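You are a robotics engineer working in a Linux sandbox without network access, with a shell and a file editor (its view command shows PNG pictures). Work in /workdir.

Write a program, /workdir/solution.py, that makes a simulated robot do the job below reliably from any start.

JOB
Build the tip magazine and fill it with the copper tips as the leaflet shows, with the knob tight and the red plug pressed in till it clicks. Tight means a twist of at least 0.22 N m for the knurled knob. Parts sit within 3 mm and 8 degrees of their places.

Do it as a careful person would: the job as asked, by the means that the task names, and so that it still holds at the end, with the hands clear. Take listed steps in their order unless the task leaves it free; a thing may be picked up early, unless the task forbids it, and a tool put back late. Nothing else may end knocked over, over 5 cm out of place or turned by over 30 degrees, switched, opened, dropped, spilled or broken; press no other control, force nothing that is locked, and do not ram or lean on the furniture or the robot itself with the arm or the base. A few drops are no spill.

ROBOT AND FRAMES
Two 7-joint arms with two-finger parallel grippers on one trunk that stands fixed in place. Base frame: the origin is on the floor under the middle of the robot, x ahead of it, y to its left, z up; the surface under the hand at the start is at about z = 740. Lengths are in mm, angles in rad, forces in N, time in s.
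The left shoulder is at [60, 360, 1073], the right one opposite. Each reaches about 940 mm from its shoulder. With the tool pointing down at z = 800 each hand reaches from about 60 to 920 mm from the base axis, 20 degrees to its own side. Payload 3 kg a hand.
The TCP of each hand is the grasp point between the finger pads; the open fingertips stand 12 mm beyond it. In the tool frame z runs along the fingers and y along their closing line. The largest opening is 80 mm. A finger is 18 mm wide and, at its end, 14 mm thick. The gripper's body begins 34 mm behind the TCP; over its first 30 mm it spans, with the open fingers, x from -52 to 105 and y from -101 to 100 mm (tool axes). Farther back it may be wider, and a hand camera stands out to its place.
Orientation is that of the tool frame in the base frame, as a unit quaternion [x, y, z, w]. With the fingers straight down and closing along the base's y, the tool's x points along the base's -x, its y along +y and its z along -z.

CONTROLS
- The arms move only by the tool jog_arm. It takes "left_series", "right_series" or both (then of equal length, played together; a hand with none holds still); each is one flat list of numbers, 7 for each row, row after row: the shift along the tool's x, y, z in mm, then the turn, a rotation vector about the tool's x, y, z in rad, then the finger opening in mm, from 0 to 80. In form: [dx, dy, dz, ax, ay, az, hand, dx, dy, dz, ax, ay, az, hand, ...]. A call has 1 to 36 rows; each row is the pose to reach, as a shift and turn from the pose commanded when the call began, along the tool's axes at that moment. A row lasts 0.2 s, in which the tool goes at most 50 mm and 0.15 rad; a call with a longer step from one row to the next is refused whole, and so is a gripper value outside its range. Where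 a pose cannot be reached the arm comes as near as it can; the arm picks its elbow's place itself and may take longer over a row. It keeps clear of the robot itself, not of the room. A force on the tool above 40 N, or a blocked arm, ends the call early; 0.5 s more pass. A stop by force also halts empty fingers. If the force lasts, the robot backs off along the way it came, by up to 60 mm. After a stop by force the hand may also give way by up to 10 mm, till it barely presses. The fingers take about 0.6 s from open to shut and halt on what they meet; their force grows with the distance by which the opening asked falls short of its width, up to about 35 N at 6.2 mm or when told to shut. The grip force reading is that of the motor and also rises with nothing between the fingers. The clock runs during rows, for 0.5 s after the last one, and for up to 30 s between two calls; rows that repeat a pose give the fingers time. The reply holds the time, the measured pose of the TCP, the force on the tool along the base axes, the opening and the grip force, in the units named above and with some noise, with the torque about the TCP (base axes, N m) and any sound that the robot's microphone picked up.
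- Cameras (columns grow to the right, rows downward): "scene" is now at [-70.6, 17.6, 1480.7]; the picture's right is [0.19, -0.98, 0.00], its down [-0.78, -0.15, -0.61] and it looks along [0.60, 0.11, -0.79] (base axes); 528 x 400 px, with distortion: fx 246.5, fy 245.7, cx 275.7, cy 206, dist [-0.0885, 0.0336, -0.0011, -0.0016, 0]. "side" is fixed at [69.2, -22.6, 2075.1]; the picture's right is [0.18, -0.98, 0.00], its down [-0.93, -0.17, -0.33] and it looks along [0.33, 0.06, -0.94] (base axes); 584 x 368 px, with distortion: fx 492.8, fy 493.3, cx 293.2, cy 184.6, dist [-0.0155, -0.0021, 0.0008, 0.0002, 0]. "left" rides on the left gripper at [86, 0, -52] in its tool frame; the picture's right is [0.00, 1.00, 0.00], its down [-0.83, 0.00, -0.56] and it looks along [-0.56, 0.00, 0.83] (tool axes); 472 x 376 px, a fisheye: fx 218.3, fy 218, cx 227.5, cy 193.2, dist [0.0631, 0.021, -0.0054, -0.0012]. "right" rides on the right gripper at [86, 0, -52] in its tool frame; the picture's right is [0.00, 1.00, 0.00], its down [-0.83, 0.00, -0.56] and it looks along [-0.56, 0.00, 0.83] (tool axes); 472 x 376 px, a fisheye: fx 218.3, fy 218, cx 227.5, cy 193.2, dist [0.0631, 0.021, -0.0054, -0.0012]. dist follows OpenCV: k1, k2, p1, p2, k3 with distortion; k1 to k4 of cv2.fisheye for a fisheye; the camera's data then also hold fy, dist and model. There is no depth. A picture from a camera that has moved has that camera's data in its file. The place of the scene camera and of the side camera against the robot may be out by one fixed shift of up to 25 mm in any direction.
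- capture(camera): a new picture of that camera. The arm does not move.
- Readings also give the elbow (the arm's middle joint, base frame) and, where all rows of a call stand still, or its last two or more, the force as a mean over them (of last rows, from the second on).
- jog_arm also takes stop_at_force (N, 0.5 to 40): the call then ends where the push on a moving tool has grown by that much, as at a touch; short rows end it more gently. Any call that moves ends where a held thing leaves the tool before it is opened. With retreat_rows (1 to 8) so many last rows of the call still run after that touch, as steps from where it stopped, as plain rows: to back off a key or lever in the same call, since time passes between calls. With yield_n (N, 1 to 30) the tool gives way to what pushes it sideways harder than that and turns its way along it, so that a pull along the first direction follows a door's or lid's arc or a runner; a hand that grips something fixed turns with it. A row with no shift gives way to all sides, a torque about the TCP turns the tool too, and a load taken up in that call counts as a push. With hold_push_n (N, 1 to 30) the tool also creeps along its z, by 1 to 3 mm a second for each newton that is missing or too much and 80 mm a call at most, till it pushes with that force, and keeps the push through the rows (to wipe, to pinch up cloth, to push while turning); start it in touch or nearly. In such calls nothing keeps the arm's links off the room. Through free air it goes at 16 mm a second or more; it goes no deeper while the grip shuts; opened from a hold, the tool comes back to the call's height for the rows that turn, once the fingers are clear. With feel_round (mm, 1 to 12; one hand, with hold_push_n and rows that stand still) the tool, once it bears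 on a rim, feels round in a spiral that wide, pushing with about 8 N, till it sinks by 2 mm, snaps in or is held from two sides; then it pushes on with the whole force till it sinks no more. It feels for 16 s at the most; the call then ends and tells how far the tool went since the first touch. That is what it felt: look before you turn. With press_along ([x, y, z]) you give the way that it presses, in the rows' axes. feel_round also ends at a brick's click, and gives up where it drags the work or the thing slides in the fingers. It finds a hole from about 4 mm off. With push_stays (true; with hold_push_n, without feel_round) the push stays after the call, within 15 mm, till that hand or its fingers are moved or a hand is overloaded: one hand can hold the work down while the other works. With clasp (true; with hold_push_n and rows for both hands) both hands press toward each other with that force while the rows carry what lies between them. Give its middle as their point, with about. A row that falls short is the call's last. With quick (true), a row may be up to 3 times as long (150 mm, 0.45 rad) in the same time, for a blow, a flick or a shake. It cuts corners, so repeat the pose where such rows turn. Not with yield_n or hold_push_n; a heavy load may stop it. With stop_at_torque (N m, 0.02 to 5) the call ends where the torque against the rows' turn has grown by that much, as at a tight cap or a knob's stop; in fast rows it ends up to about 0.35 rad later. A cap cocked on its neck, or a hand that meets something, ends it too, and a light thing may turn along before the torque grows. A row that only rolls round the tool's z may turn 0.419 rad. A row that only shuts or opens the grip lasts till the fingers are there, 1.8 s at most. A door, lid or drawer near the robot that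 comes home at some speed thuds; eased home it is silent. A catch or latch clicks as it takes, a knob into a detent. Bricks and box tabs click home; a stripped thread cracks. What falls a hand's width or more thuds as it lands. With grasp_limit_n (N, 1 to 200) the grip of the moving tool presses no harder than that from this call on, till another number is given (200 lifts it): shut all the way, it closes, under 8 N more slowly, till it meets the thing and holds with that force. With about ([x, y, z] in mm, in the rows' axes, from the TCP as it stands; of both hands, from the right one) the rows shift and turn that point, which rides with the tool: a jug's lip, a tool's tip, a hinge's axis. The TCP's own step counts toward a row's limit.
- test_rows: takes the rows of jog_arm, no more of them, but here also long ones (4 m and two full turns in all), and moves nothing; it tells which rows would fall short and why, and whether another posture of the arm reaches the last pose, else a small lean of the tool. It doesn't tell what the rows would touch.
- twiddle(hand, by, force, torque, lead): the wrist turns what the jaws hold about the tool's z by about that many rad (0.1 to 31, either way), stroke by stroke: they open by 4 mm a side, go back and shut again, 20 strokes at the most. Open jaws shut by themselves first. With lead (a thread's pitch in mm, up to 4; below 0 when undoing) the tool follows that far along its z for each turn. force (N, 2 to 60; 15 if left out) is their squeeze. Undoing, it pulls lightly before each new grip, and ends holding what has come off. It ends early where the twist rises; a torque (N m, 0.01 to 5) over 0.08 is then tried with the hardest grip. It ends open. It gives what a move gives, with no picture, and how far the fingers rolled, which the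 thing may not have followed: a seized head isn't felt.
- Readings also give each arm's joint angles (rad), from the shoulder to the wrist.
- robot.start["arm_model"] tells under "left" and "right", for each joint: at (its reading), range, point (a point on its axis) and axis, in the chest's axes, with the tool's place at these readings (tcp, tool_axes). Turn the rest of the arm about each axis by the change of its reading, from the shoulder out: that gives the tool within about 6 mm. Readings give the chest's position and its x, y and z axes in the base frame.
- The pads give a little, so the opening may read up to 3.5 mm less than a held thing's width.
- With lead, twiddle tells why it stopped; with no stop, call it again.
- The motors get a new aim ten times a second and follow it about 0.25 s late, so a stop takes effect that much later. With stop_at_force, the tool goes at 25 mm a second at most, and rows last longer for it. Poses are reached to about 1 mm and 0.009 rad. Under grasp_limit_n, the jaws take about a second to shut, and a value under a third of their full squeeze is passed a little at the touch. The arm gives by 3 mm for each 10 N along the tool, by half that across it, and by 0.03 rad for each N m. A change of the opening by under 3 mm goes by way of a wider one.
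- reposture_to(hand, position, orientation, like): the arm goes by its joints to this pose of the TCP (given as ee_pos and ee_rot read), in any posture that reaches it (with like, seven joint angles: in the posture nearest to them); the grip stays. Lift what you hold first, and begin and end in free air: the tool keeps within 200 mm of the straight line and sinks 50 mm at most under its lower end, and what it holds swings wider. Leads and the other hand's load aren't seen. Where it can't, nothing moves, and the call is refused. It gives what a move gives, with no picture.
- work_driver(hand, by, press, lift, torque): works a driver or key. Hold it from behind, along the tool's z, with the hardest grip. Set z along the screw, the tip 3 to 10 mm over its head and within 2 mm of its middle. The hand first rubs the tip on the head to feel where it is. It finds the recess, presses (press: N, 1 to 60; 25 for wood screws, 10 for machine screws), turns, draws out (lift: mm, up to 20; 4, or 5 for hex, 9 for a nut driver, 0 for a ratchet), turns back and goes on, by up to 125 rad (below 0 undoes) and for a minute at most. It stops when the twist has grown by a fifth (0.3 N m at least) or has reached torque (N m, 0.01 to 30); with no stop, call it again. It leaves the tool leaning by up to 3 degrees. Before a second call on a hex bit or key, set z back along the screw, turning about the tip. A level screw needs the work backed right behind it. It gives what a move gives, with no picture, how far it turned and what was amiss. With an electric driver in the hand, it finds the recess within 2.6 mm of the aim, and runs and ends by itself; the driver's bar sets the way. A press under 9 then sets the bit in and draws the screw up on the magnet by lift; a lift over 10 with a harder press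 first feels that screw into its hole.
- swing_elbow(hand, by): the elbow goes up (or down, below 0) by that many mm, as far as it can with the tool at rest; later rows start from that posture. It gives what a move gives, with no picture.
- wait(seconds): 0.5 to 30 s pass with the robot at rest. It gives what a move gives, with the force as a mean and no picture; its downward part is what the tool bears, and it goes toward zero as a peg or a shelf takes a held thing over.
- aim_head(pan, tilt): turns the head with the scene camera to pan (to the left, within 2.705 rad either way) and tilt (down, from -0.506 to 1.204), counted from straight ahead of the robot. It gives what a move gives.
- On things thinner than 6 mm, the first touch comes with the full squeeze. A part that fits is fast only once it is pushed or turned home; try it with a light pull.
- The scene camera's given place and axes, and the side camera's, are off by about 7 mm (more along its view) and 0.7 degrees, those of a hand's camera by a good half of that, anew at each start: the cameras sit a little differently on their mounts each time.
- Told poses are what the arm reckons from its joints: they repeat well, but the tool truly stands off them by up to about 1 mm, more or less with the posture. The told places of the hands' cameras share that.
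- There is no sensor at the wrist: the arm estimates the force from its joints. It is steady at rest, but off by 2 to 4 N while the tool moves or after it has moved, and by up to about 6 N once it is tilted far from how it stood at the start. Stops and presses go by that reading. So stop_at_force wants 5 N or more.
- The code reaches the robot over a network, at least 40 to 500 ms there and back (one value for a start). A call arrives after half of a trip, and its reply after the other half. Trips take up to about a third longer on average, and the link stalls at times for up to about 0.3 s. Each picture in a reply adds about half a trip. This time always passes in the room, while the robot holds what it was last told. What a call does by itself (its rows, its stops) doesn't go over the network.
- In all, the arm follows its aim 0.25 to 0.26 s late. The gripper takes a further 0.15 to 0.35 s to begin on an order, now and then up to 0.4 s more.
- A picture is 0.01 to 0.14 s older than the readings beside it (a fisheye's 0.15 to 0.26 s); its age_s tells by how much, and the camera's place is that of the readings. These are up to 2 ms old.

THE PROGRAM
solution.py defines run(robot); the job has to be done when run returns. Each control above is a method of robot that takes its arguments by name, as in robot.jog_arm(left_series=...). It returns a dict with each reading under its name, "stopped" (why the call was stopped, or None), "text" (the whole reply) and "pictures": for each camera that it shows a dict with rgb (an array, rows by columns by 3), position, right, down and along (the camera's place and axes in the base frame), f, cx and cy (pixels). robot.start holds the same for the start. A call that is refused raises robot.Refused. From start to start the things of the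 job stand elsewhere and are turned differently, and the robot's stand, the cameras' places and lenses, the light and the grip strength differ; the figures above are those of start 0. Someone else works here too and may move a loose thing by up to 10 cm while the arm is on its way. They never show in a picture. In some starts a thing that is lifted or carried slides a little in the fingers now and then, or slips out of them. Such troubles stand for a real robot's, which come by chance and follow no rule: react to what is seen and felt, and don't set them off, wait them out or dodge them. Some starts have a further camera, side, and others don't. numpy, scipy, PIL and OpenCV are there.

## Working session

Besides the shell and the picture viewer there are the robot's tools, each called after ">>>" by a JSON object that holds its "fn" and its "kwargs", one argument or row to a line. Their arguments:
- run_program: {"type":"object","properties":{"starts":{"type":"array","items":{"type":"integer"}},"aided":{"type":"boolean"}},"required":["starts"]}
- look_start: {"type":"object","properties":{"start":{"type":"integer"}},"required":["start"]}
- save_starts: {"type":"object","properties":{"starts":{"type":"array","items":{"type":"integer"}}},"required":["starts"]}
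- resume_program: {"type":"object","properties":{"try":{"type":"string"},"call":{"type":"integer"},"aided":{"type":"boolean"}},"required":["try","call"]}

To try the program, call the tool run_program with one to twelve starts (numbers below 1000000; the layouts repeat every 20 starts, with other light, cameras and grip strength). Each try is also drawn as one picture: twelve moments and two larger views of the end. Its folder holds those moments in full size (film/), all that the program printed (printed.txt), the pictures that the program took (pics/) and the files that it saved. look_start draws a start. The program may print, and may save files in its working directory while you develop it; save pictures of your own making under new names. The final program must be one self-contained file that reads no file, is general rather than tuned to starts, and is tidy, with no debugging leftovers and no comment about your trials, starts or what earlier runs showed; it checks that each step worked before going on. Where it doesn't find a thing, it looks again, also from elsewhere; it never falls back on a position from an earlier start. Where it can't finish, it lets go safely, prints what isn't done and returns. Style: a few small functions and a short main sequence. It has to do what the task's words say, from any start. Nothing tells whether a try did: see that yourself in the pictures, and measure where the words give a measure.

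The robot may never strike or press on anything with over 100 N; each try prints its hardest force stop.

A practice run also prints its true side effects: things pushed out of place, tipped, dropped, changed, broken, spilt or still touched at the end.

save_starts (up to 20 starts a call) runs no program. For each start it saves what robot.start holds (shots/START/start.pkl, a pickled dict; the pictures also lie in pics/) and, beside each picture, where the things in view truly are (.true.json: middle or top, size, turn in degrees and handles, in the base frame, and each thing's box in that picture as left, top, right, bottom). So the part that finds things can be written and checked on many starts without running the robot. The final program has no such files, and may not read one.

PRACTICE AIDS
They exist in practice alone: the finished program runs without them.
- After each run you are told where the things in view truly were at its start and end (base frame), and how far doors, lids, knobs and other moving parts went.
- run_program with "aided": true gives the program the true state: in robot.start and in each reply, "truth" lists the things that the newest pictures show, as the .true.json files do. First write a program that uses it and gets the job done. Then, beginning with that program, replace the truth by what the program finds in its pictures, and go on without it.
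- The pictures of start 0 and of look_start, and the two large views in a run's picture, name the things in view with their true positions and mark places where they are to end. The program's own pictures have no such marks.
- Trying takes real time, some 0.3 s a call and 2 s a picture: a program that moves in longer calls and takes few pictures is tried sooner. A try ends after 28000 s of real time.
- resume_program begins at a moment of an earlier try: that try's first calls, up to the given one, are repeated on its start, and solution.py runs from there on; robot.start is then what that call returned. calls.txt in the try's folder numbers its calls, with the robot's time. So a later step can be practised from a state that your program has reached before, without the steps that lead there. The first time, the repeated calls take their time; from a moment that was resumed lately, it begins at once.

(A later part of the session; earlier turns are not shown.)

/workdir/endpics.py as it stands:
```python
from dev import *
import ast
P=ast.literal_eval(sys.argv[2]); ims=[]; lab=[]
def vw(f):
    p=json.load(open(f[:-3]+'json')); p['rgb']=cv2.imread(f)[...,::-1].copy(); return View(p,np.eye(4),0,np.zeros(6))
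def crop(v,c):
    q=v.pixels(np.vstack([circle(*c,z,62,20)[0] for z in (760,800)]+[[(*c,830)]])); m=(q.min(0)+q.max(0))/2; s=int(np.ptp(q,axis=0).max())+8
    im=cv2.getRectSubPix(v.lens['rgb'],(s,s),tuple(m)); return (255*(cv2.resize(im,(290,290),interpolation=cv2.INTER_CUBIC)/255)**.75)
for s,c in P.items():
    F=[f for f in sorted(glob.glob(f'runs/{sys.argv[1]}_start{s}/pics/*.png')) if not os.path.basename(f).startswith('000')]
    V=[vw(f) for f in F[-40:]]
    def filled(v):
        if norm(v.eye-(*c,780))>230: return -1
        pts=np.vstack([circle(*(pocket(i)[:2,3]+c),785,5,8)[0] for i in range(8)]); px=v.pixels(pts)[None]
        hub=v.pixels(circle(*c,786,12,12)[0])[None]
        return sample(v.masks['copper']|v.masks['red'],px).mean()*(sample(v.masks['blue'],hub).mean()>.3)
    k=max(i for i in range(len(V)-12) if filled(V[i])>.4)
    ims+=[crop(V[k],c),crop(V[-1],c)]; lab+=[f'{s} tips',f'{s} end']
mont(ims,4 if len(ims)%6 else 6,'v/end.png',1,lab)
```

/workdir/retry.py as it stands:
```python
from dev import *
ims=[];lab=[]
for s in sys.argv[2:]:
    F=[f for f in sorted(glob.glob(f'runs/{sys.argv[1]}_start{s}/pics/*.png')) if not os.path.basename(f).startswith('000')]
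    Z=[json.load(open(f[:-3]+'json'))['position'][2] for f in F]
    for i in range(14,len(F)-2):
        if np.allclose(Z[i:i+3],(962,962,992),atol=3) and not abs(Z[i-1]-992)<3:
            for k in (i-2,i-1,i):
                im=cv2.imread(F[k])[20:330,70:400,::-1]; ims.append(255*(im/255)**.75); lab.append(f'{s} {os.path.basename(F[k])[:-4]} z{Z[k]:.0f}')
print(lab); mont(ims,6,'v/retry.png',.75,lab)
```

View /workdir/v/retry.png

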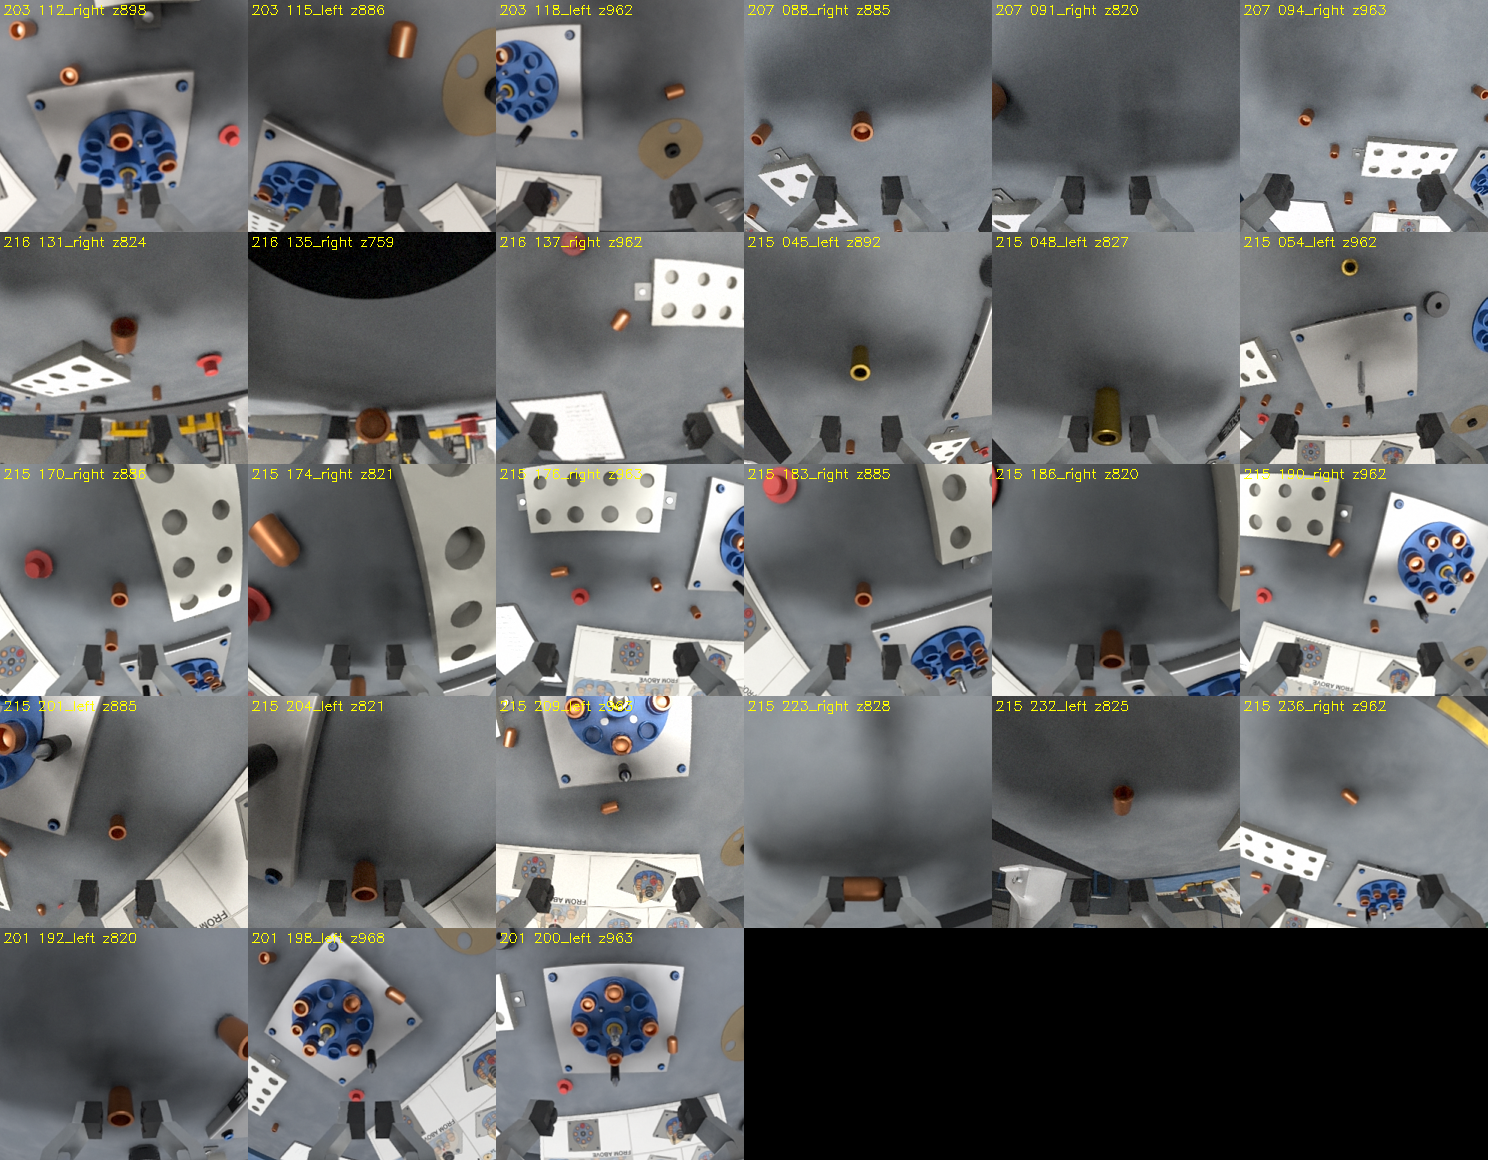

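>>> {"fn": "run_program", "kwargs": {
  "starts": [322,324,325,326,328,329,331,332,337,339]
}}

```text
start 322: the program ran to its end; ended at 847 s after 309 calls; force stops 0; side effects: none; picture: runs/025_start322/film.png
truly, at the start (base frame, mm): bronze bush middle [643.0, 146.0, 758.0], turned -105.0 degrees; magazine drum middle [536.0, 206.0, 756.0], turned 108.0 degrees; large copper tip middle [689.0, -199.0, 753.0], turned -105.0 degrees; small copper tip middle [453.0, -44.0, 752.0], turned 0.0 degrees; large copper tip middle [432.0, -173.0, 753.0], turned -41.0 degrees; small copper tip middle [387.0, -256.0, 752.0], turned -22.0 degrees; large copper tip middle [502.0, -259.0, 753.0], turned 54.0 degrees; small copper tip middle [739.0, -149.0, 752.0], turned -92.0 degrees; large copper tip middle [760.0, -299.0, 753.0], turned -5.0 degrees; small copper tip middle [461.0, -87.0, 752.0], turned 66.0 degrees; amber magazine cover middle [740.0, 278.0, 748.0], turned -52.0 degrees; knurled knob middle [783.0, 71.0, 749.0], turned 157.0 degrees; dust plug middle [506.0, -66.0, 750.0], turned -171.0 degrees
truly, at the end (base frame, mm): bronze bush middle [628.0, 20.0, 772.0], turned -117.0 degrees; magazine drum middle [629.0, 20.0, 770.0], turned 90.0 degrees; large copper tip middle [629.0, 64.0, 772.0], turned -81.0 degrees; small copper tip middle [659.0, -11.0, 771.0], turned -22.0 degrees; large copper tip middle [586.0, 21.0, 772.0], turned -56.0 degrees; small copper tip middle [599.0, 51.0, 771.0], turned 68.0 degrees; large copper tip middle [628.0, -22.0, 772.0], turned 72.0 degrees; small copper tip middle [659.0, 51.0, 771.0], turned -28.0 degrees; large copper tip middle [672.0, 20.0, 772.0], turned -5.0 degrees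; small copper tip middle [598.0, -10.0, 771.0], turned 119.0 degrees; amber magazine cover middle [641.0, 20.0, 798.0], turned -90.0 degrees; knurled knob middle [628.0, 20.0, 815.0], turned 139.0 degrees; dust plug middle [585.0, 20.0, 799.0], turned 149.0 degrees
Trying again, since a part slipped out of the fingers.
Trying again, since a part slipped out of the fingers.
Trying again, since a part slipped out of the fingers.
Trying again, since a part slipped out of the fingers.
The magazine is built and filled, the knob is tight and the plug has clicked in.

start 324: the program ran to its end; ended at 707 s after 220 calls; force stops 0; side effects: none; picture: runs/025_start324/film.png
truly, at the start (base frame, mm): bronze bush middle [540.0, -18.0, 758.0], turned 160.0 degrees; magazine drum middle [547.0, 201.0, 756.0], turned -38.0 degrees; large copper tip middle [734.0, -148.0, 753.0], turned 41.0 degrees; small copper tip middle [804.0, -97.0, 752.0], turned 95.0 degrees; large copper tip middle [667.0, -359.0, 753.0], turned 29.0 degrees; small copper tip middle [697.0, -207.0, 752.0], turned 136.0 degrees; large copper tip middle [682.0, -91.0, 753.0], turned 47.0 degrees; small copper tip middle [425.0, -190.0, 752.0], turned 33.0 degrees; large copper tip middle [734.0, -266.0, 753.0], turned -106.0 degrees; small copper tip middle [740.0, -311.0, 752.0], turned -100.0 degrees; amber magazine cover middle [732.0, 246.0, 748.0], turned 33.0 degrees; knurled knob middle [475.0, -180.0, 749.0], turned 169.0 degrees; dust plug middle [522.0, -89.0, 750.0], turned -153.0 degrees
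truly, at the end (base frame, mm): bronze bush middle [678.0, 20.0, 772.0], turned 154.0 degrees; magazine drum middle [679.0, 20.0, 770.0], turned -1.0 degrees; large copper tip middle [722.0, 20.0, 772.0], turned 28.0 degrees; small copper tip middle [648.0, -9.0, 771.0], turned -141.0 degrees; large copper tip middle [636.0, 21.0, 772.0], turned 37.0 degrees; small copper tip middle [709.0, -11.0, 771.0], turned 5.0 degrees; large copper tip middle [678.0, -22.0, 772.0], turned 31.0 degrees; small copper tip middle [649.0, 51.0, 771.0], turned 23.0 degrees; large copper tip middle [680.0, 64.0, 772.0], turned -80.0 degrees; small copper tip middle [710.0, 50.0, 771.0], turned -37.0 degrees; amber magazine cover middle [691.0, 20.0, 798.0], turned -90.0 degrees; knurled knob middle [678.0, 20.0, 815.0], turned 109.0 degrees; dust plug middle [635.0, 20.0, 799.0], turned 167.0 degrees
The magazine is built and filled, the knob is tight and the plug has clicked in.

start 325: the program ran to its end; ended at 791 s after 262 calls; force stops 0; side effects: none; picture: runs/025_start325/film.png
truly, at the start (base frame, mm): bronze bush middle [419.0, 7.0, 758.0], turned 9.0 degrees; magazine drum middle [467.0, 202.0, 756.0], turned -60.0 degrees; large copper tip middle [375.0, -113.0, 753.0], turned 110.0 degrees; small copper tip middle [674.0, -259.0, 752.0], turned -162.0 degrees; large copper tip middle [441.0, -204.0, 753.0], turned 43.0 degrees; small copper tip middle [408.0, 51.0, 752.0], turned 80.0 degrees; large copper tip middle [669.0, -320.0, 753.0], turned 169.0 degrees; small copper tip middle [710.0, -200.0, 752.0], turned -150.0 degrees; large copper tip middle [459.0, -143.0, 753.0], turned -132.0 degrees; small copper tip middle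 [719.0, -74.0, 752.0], turned 111.0 degrees; amber magazine cover middle [661.0, 347.0, 748.0], turned -129.0 degrees; knurled knob middle [644.0, -119.0, 749.0], turned -169.0 degrees; dust plug middle [712.0, 2.0, 750.0], turned 145.0 degrees
truly, at the end (base frame, mm): bronze bush middle [578.0, 20.0, 772.0], turned 22.0 degrees; magazine drum middle [578.0, 20.0, 770.0], turned -91.0 degrees; large copper tip middle [622.0, 19.0, 772.0], turned 4.0 degrees; small copper tip middle [547.0, -10.0, 771.0], turned -87.0 degrees; large copper tip middle [577.0, -23.0, 772.0], turned 50.0 degrees; small copper tip middle [549.0, 51.0, 771.0], turned 28.0 degrees; large copper tip middle [579.0, 63.0, 772.0], turned -153.0 degrees; small copper tip middle [608.0, -11.0, 771.0], turned -179.0 degrees; large copper tip middle [536.0, 21.0, 772.0], turned -156.0 degrees; small copper tip middle [610.0, 49.0, 771.0], turned 165.0 degrees; amber magazine cover middle [591.0, 19.0, 798.0], turned -90.0 degrees; knurled knob middle [578.0, 20.0, 815.0], turned 140.0 degrees; dust plug middle [535.0, 20.0, 799.0], turned 155.0 degrees
Trying again, since a part slipped out of the fingers.
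The magazine is built and filled, the knob is tight and the plug has clicked in.

start 326: the program ran to its end; ended at 740 s after 251 calls; force stops 0; side effects: none; picture: runs/025_start326/film.png
truly, at the start (base frame, mm): bronze bush middle [644.0, 158.0, 758.0], turned -158.0 degrees; magazine drum middle [381.0, 159.0, 756.0], turned -159.0 degrees; large copper tip middle [445.0, -227.0, 753.0], turned -103.0 degrees; small copper tip middle [657.0, -179.0, 752.0], turned -63.0 degrees; large copper tip middle [391.0, 11.0, 753.0], turned -102.0 degrees; small copper tip middle [616.0, -281.0, 752.0], turned 104.0 degrees; large copper tip middle [462.0, -7.0, 753.0], turned 24.0 degrees; small copper tip middle [401.0, -185.0, 752.0], turned -2.0 degrees; large copper tip middle [630.0, -360.0, 753.0], turned 121.0 degrees; small copper tip middle [432.0, -300.0, 752.0], turned 0.0 degrees; amber magazine cover middle [699.0, 302.0, 748.0], turned 148.0 degrees; knurled knob middle [651.0, -111.0, 749.0], turned -28.0 degrees; dust plug middle [666.0, -275.0, 750.0], turned -39.0 degrees
truly, at the end (base frame, mm): bronze bush middle [578.0, 20.0, 772.0], turned 174.0 degrees; magazine drum middle [578.0, 20.0, 770.0], turned -179.0 degrees; large copper tip middle [579.0, -22.0, 772.0], turned -66.0 degrees; small copper tip middle [609.0, 51.0, 771.0], turned 10.0 degrees; large copper tip middle [535.0, 20.0, 772.0], turned -62.0 degrees; small copper tip middle [609.0, -9.0, 771.0], turned 128.0 degrees; large copper tip middle [578.0, 64.0, 772.0], turned 23.0 degrees; small copper tip middle [548.0, 51.0, 771.0], turned -30.0 degrees; large copper tip middle [622.0, 21.0, 772.0], turned 123.0 degrees; small copper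 tip middle [547.0, -10.0, 771.0], turned 87.0 degrees; amber magazine cover middle [591.0, 20.0, 798.0], turned -90.0 degrees; knurled knob middle [578.0, 20.0, 815.0], turned -59.0 degrees; dust plug middle [535.0, 20.0, 799.0], turned -50.0 degrees
Trying again, since the large tip is not between the fingers.
Trying again, since a part slipped out of the fingers.
The magazine is built and filled, the knob is tight and the plug has clicked in.

start 328: the program ran to its end; ended at 619 s after 225 calls; force stops 0; side effects: none; picture: runs/025_start328/film.png
truly, at the start (base frame, mm): bronze bush middle [764.0, 119.0, 758.0], turned 1.0 degrees; magazine drum middle [470.0, 154.0, 756.0], turned 126.0 degrees; large copper tip middle [516.0, -248.0, 753.0], turned 161.0 degrees; small copper tip middle [647.0, -336.0, 752.0], turned 172.0 degrees; large copper tip middle [498.0, -109.0, 753.0], turned -62.0 degrees; small copper tip middle [495.0, -163.0, 752.0], turned 119.0 degrees; large copper tip middle [676.0, -199.0, 753.0], turned -15.0 degrees; small copper tip middle [731.0, -356.0, 752.0], turned 96.0 degrees; large copper tip middle [680.0, -152.0, 753.0], turned 61.0 degrees; small copper tip middle [443.0, -213.0, 752.0], turned 108.0 degrees; amber magazine cover middle [738.0, 252.0, 748.0], turned 0.0 degrees; knurled knob middle [736.0, -277.0, 749.0], turned 9.0 degrees; dust plug middle [762.0, -15.0, 750.0], turned -74.0 degrees
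truly, at the end (base frame, mm): bronze bush middle [628.0, 20.0, 772.0], turned -9.0 degrees; magazine drum middle [628.0, 21.0, 770.0], turned 91.0 degrees; large copper tip middle [586.0, 21.0, 772.0], turned 168.0 degrees; small copper tip middle [659.0, 51.0, 771.0], turned -113.0 degrees; large copper tip middle [629.0, -22.0, 772.0], turned -57.0 degrees; small copper tip middle [659.0, -10.0, 771.0], turned 91.0 degrees; large copper tip middle [628.0, 64.0, 772.0], turned 2.0 degrees; small copper tip middle [598.0, -10.0, 771.0], turned -170.0 degrees; large copper tip middle [672.0, 21.0, 772.0], turned 51.0 degrees; small copper tip middle [598.0, 51.0, 771.0], turned 102.0 degrees; amber magazine cover middle [640.0, 20.0, 798.0], turned -90.0 degrees; knurled knob middle [628.0, 20.0, 815.0], turned -2.0 degrees; dust plug middle [585.0, 20.0, 799.0], turned -55.0 degrees
The magazine is built and filled, the knob is tight and the plug has clicked in.

start 329: the program ran to its end; ended at 738 s after 270 calls; force stops 0; side effects: none; picture: runs/025_start329/film.png
truly, at the start (base frame, mm): bronze bush middle [342.0, 109.0, 758.0], turned 13.0 degrees; magazine drum middle [546.0, 254.0, 756.0], turned 160.0 degrees; large copper tip middle [707.0, 112.0, 753.0], turned -82.0 degrees; small copper tip middle [596.0, 146.0, 752.0], turned 31.0 degrees; large copper tip middle [632.0, -122.0, 753.0], turned 35.0 degrees; small copper tip middle [644.0, -211.0, 752.0], turned 114.0 degrees; large copper tip middle [440.0, 46.0, 753.0], turned -46.0 degrees; small copper tip middle [391.0, -14.0, 752.0], turned -114.0 degrees; large copper tip middle [662.0, -268.0, 753.0], turned -88.0 degrees; small copper tip middle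 [502.0, -335.0, 752.0], turned -1.0 degrees; amber magazine cover middle [807.0, 254.0, 748.0], turned 70.0 degrees; knurled knob middle [708.0, -121.0, 749.0], turned 29.0 degrees; dust plug middle [461.0, -99.0, 750.0], turned -160.0 degrees; leaflet middle [857.0, -76.0, 873.0], turned -89.0 degrees
truly, at the end (base frame, mm): bronze bush middle [578.0, 20.0, 772.0], turned 27.0 degrees; magazine drum middle [578.0, 20.0, 770.0], turned 180.0 degrees; large copper tip middle [578.0, 62.0, 772.0], turned -104.0 degrees; small copper tip middle [548.0, 50.0, 771.0], turned -5.0 degrees; large copper tip middle [621.0, 19.0, 772.0], turned -84.0 degrees; small copper tip middle [608.0, 49.0, 771.0], turned 178.0 degrees; large copper tip middle [535.0, 20.0, 772.0], turned -9.0 degrees; small copper tip middle [608.0, -11.0, 771.0], turned -139.0 degrees; large copper tip middle [578.0, -23.0, 772.0], turned -61.0 degrees; small copper tip middle [547.0, -11.0, 771.0], turned 61.0 degrees; amber magazine cover middle [591.0, 20.0, 798.0], turned -90.0 degrees; knurled knob middle [578.0, 20.0, 815.0], turned 77.0 degrees; dust plug middle [535.0, 19.0, 799.0], turned 150.0 degrees
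Trying again, since a part slipped out of the fingers.
The magazine is built and filled, the knob is tight and the plug has clicked in.

start 331: the program ran to its end; ended at 741 s after 287 calls; force stops 0; side effects: none; picture: runs/025_start331/film.png
truly, at the start (base frame, mm): bronze bush middle [540.0, 264.0, 758.0], turned -100.0 degrees; magazine drum middle [645.0, 463.0, 756.0], turned -79.0 degrees; large copper tip middle [549.0, 204.0, 753.0], turned -163.0 degrees; small copper tip middle [734.0, 18.0, 752.0], turned -135.0 degrees; large copper tip middle [817.0, 241.0, 753.0], turned 77.0 degrees; small copper tip middle [575.0, 156.0, 752.0], turned 32.0 degrees; large copper tip middle [492.0, -21.0, 753.0], turned 177.0 degrees; small copper tip middle [723.0, -65.0, 752.0], turned -154.0 degrees; large copper tip middle [597.0, -228.0, 753.0], turned 155.0 degrees; small copper tip middle [773.0, -93.0, 752.0], turned 89.0 degrees; amber magazine cover middle [928.0, 423.0, 748.0], turned 125.0 degrees; knurled knob middle [682.0, 42.0, 749.0], turned 10.0 degrees; dust plug middle [722.0, -256.0, 750.0], turned 41.0 degrees
truly, at the end (base frame, mm): bronze bush middle [678.0, 170.0, 772.0], turned -96.0 degrees; magazine drum middle [678.0, 171.0, 770.0], turned -89.0 degrees; large copper tip middle [636.0, 170.0, 772.0], turned -155.0 degrees; small copper tip middle [709.0, 202.0, 771.0], turned -111.0 degrees; large copper tip middle [679.0, 128.0, 772.0], turned 77.0 degrees; small copper tip middle [647.0, 201.0, 771.0], turned -63.0 degrees; large copper tip middle [722.0, 171.0, 772.0], turned -56.0 degrees; small copper tip middle [649.0, 139.0, 771.0], turned -90.0 degrees; large copper tip middle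 [678.0, 213.0, 772.0], turned 165.0 degrees; small copper tip middle [709.0, 141.0, 771.0], turned 63.0 degrees; amber magazine cover middle [690.0, 170.0, 798.0], turned -90.0 degrees; knurled knob middle [678.0, 170.0, 815.0], turned 9.0 degrees; dust plug middle [635.0, 170.0, 799.0], turned 32.0 degrees
Trying again, since a part slipped out of the fingers.
The magazine is built and filled, the knob is tight and the plug has clicked in.

start 332: the program ran to its end; ended at 1062 s after 380 calls; force stops 0; side effects: none; picture: runs/025_start332/film.png
truly, at the start (base frame, mm): bronze bush middle [599.0, 198.0, 758.0], turned -56.0 degrees; magazine drum middle [466.0, 332.0, 756.0], turned -172.0 degrees; large copper tip middle [620.0, -165.0, 753.0], turned -7.0 degrees; small copper tip middle [684.0, 103.0, 752.0], turned 45.0 degrees; large copper tip middle [674.0, -81.0, 753.0], turned 116.0 degrees; small copper tip middle [673.0, -217.0, 752.0], turned 144.0 degrees; large copper tip middle [401.0, 7.0, 753.0], turned -2.0 degrees; small copper tip middle [667.0, -165.0, 752.0], turned -81.0 degrees; large copper tip middle [363.0, -109.0, 753.0], turned -4.0 degrees; small copper tip middle [403.0, -58.0, 752.0], turned 147.0 degrees; amber magazine cover middle [707.0, 372.0, 748.0], turned -71.0 degrees; knurled knob middle [452.0, -6.0, 749.0], turned -39.0 degrees; dust plug middle [517.0, -296.0, 750.0], turned -85.0 degrees; leaflet middle [872.0, -37.0, 873.0], turned -92.0 degrees
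truly, at the end (base frame, mm): bronze bush middle [578.0, 70.0, 772.0], turned -70.0 degrees; magazine drum middle [578.0, 70.0, 770.0], turned -180.0 degrees; large copper tip middle [578.0, 114.0, 772.0], turned 41.0 degrees; small copper tip middle [609.0, 101.0, 771.0], turned -82.0 degrees; large copper tip middle [621.0, 70.0, 772.0], turned 92.0 degrees; small copper tip middle [548.0, 40.0, 771.0], turned -143.0 degrees; large copper tip middle [535.0, 71.0, 772.0], turned 48.0 degrees; small copper tip middle [548.0, 101.0, 771.0], turned -92.0 degrees; large copper tip middle [578.0, 28.0, 772.0], turned -14.0 degrees; small copper tip middle [609.0, 41.0, 771.0], turned 97.0 degrees; amber magazine cover middle [591.0, 71.0, 798.0], turned -90.0 degrees; knurled knob middle [578.0, 70.0, 815.0], turned -59.0 degrees; dust plug middle [535.0, 71.0, 799.0], turned -95.0 degrees
Trying again, since a part slipped out of the fingers.
Trying again, since the drum is not where it was.
Trying again, since a part slipped out of the fingers.
Trying again, since a part slipped out of the fingers.
Trying again, since a part slipped out of the fingers.
Trying again, since the fingers met something beside the small tip.
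Trying again, since the fingers met something beside the small tip.
The magazine is built and filled, the knob is tight and the plug has clicked in.

start 337: the program ran to its end; ended at 642 s after 230 calls; force stops 0; side effects: none; picture: runs/025_start337/film.png
truly, at the start (base frame, mm): bronze bush middle [512.0, -38.0, 758.0], turned -121.0 degrees; magazine drum middle [549.0, 416.0, 756.0], turned 114.0 degrees; large copper tip middle [429.0, 16.0, 753.0], turned 175.0 degrees; small copper tip middle [688.0, 187.0, 752.0], turned -162.0 degrees; large copper tip middle [458.0, 74.0, 753.0], turned -166.0 degrees; small copper tip middle [538.0, 106.0, 752.0], turned -123.0 degrees; large copper tip middle [686.0, -142.0, 753.0], turned -137.0 degrees; small copper tip middle [693.0, -104.0, 752.0], turned -104.0 degrees; large copper tip middle [766.0, 70.0, 753.0], turned 139.0 degrees; small copper tip middle [717.0, -322.0, 752.0], turned 154.0 degrees; amber magazine cover middle [729.0, 361.0, 748.0], turned -85.0 degrees; knurled knob middle [756.0, -198.0, 749.0], turned 131.0 degrees; dust plug middle [526.0, -121.0, 750.0], turned 45.0 degrees
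truly, at the end (base frame, mm): bronze bush middle [628.0, 70.0, 772.0], turned -122.0 degrees; magazine drum middle [629.0, 70.0, 770.0], turned 90.0 degrees; large copper tip middle [629.0, 113.0, 772.0], turned -165.0 degrees; small copper tip middle [598.0, 100.0, 771.0], turned 131.0 degrees; large copper tip middle [586.0, 70.0, 772.0], turned -132.0 degrees; small copper tip middle [598.0, 40.0, 771.0], turned -171.0 degrees; large copper tip middle [629.0, 28.0, 772.0], turned -122.0 degrees; small copper tip middle [659.0, 100.0, 771.0], turned -62.0 degrees; large copper tip middle [672.0, 70.0, 772.0], turned 141.0 degrees; small copper tip middle [658.0, 40.0, 771.0], turned 178.0 degrees; amber magazine cover middle [641.0, 70.0, 798.0], turned -90.0 degrees; knurled knob middle [628.0, 70.0, 815.0], turned 112.0 degrees; dust plug middle [585.0, 70.0, 799.0], turned 55.0 degrees
Trying again, since the drum is not where it was.
The magazine is built and filled, the knob is tight and the plug has clicked in.

start 339: the program ran to its end; ended at 748 s after 246 calls; force stops 0; side effects: none; picture: runs/025_start339/film.png
truly, at the start (base frame, mm): bronze bush middle [456.0, 204.0, 758.0], turned -150.0 degrees; magazine drum middle [516.0, 443.0, 756.0], turned -30.0 degrees; large copper tip middle [695.0, -23.0, 753.0], turned -82.0 degrees; small copper tip middle [399.0, 76.0, 752.0], turned -119.0 degrees; large copper tip middle [558.0, -44.0, 753.0], turned 141.0 degrees; small copper tip middle [592.0, -252.0, 752.0], turned 116.0 degrees; large copper tip middle [437.0, -182.0, 753.0], turned 65.0 degrees; small copper tip middle [397.0, -304.0, 752.0], turned -141.0 degrees; large copper tip middle [518.0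, -299.0, 753.0], turned 15.0 degrees; small copper tip middle [464.0, -58.0, 752.0], turned -152.0 degrees; amber magazine cover middle [743.0, 341.0, 748.0], turned -179.0 degrees; knurled knob middle [448.0, 110.0, 749.0], turned -67.0 degrees; dust plug middle [681.0, -115.0, 750.0], turned 161.0 degrees; leaflet middle [871.0, -22.0, 873.0], turned -101.0 degrees
truly, at the end (base frame, mm): bronze bush middle [578.0, 70.0, 772.0], turned -141.0 degrees; magazine drum middle [578.0, 71.0, 770.0], turned -90.0 degrees; large copper tip middle [621.0, 71.0, 772.0], turned -160.0 degrees; small copper tip middle [608.0, 40.0, 771.0], turned 171.0 degrees; large copper tip middle [577.0, 114.0, 772.0], turned 156.0 degrees; small copper tip middle [548.0, 40.0, 771.0], turned -80.0 degrees; large copper tip middle [578.0, 28.0, 772.0], turned 71.0 degrees; small copper tip middle [547.0, 100.0, 771.0], turned -136.0 degrees; large copper tip middle [535.0, 71.0, 772.0], turned 16.0 degrees; small copper tip middle [608.0, 101.0, 771.0], turned -109.0 degrees; amber magazine cover middle [591.0, 70.0, 798.0], turned -90.0 degrees; knurled knob middle [578.0, 70.0, 815.0], turned -125.0 degrees; dust plug middle [535.0, 70.0, 799.0], turned 150.0 degrees
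Trying again, since the small tip is not between the fingers.
The magazine is built and filled, the knob is tight and the plug has clicked in.
```

```bash
cd /workdir && python3 endpics.py 025 "{322:(628,20),324:(678,20),325:(578,20),326:(578,20),328:(628,20),329:(578,20),331:(678,170),332:(578,70),337:(628,70),339:(578,70)}" && python3 retry.py 025 326 332 337 339 >/dev/null && echo ok; grep -c slipped runs/02[45]*/printed.txt | grep -v ":0"; cat runs/02[45]*/printed.txt | sort | uniq -c; cmp solution.py final_1.py && echo same
```

```text
ok
runs/024_start201/printed.txt:1
runs/024_start215/printed.txt:3
runs/025_start322/printed.txt:4
runs/025_start325/printed.txt:1
runs/025_start326/printed.txt:1
runs/025_start329/printed.txt:1
runs/025_start331/printed.txt:1
runs/025_start332/printed.txt:4
      1 Checking the seat, since a part slipped out of the fingers.
     20 The magazine is built and filled, the knob is tight and the plug has clicked in.
     15 Trying again, since a part slipped out of the fingers.
      2 Trying again, since the drum is not where it was.
      2 Trying again, since the fingers met something beside the small tip.
      3 Trying again, since the large tip is not between the fingers.
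      1 Trying again, since the large tip is not where it was.
      1 Trying again, since the small tip does not sit fast.
      2 Trying again, since the small tip is not between the fingers.
      1 Trying again, since the small tip is not where it was.
same
```

View /workdir/v/end.png

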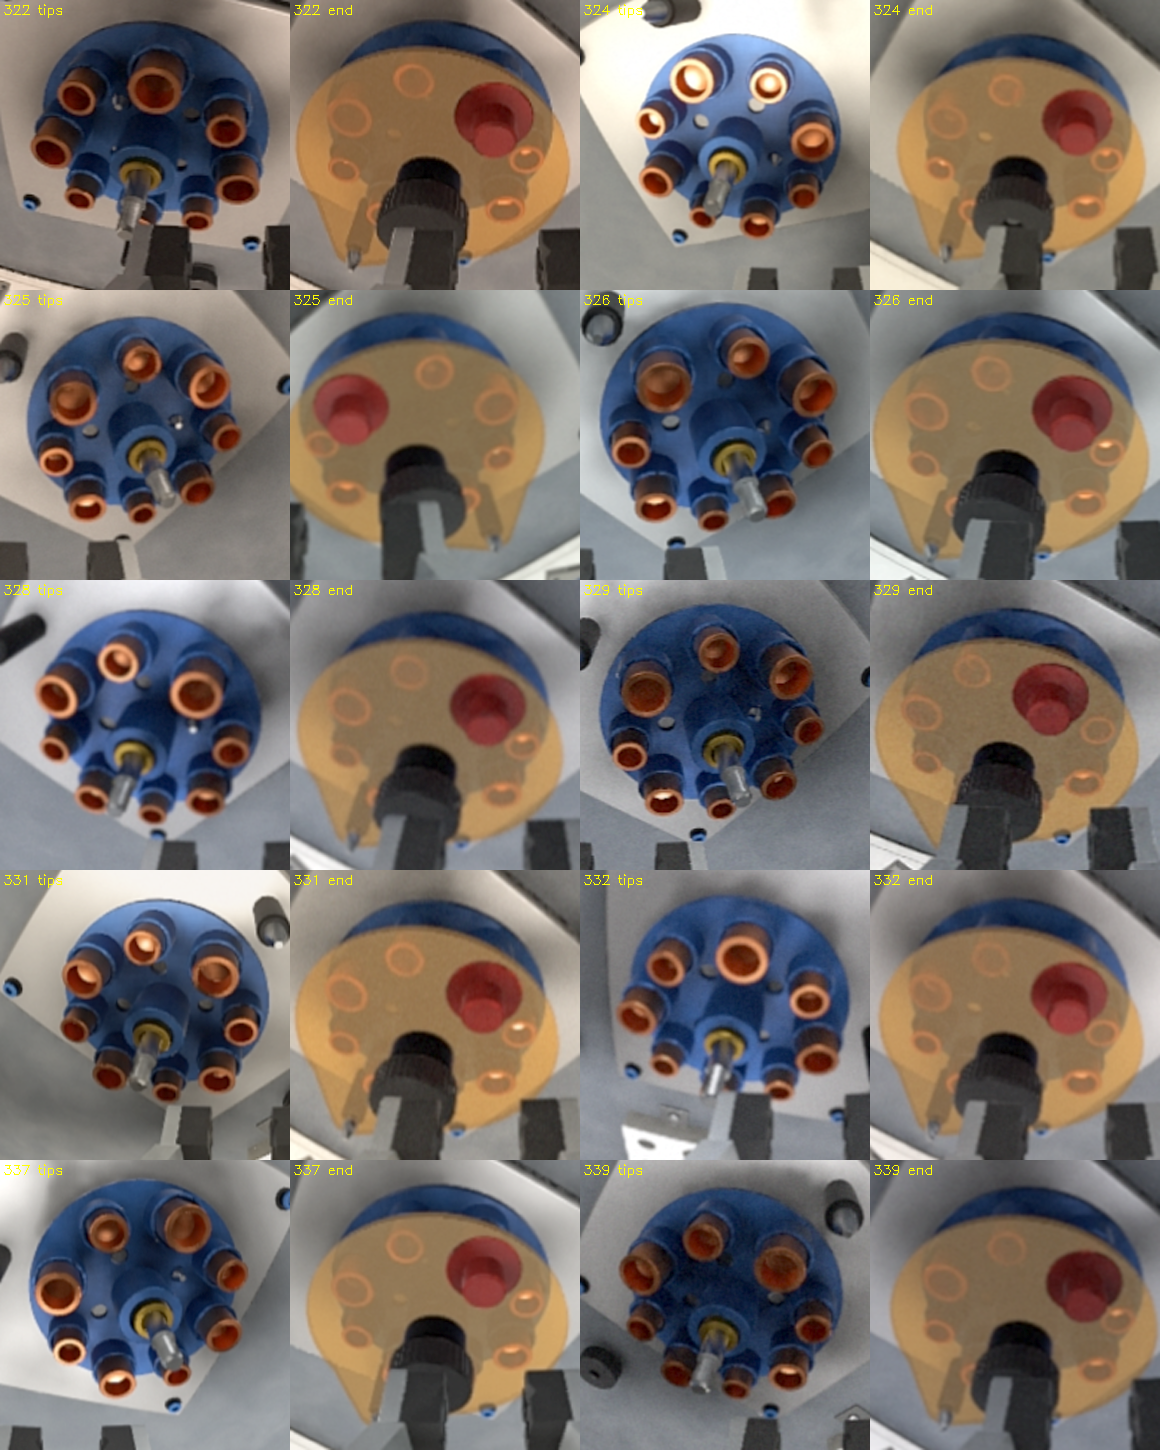

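View /workdir/v/retry.png

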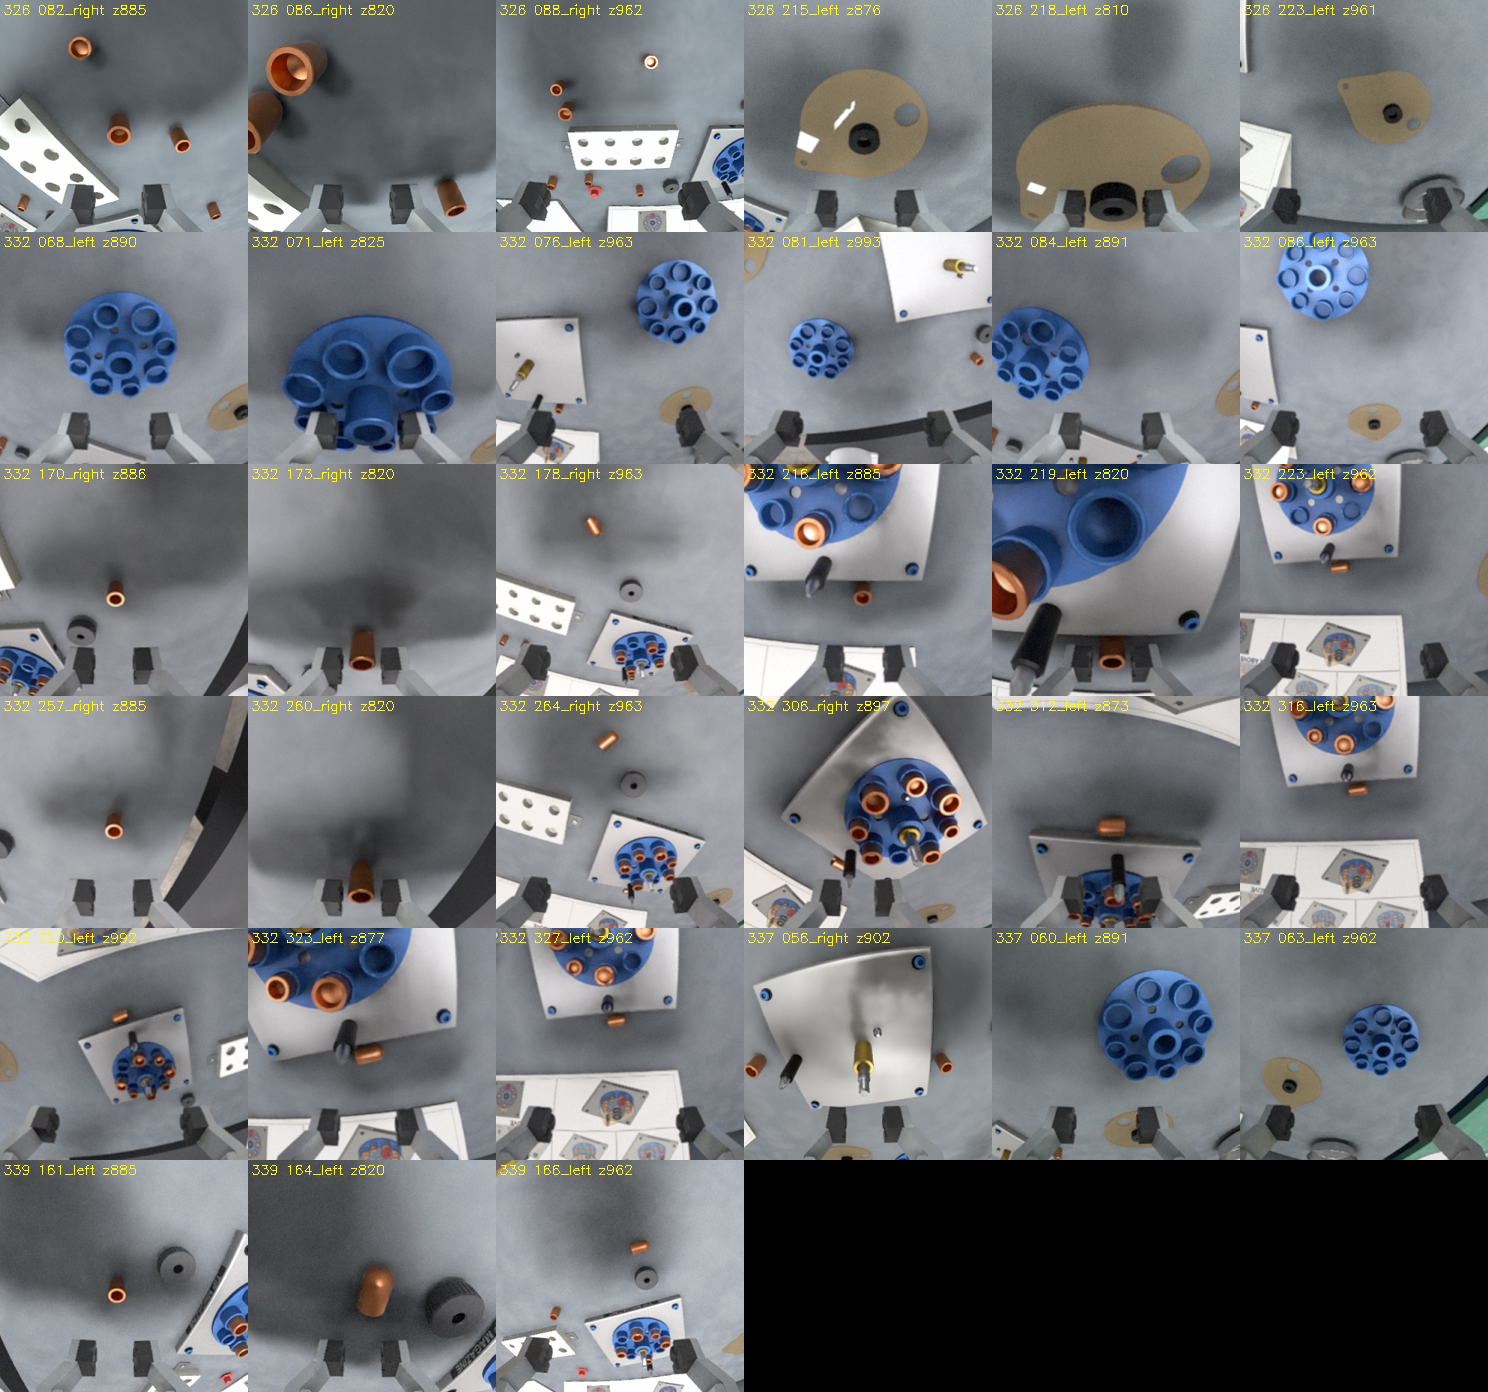

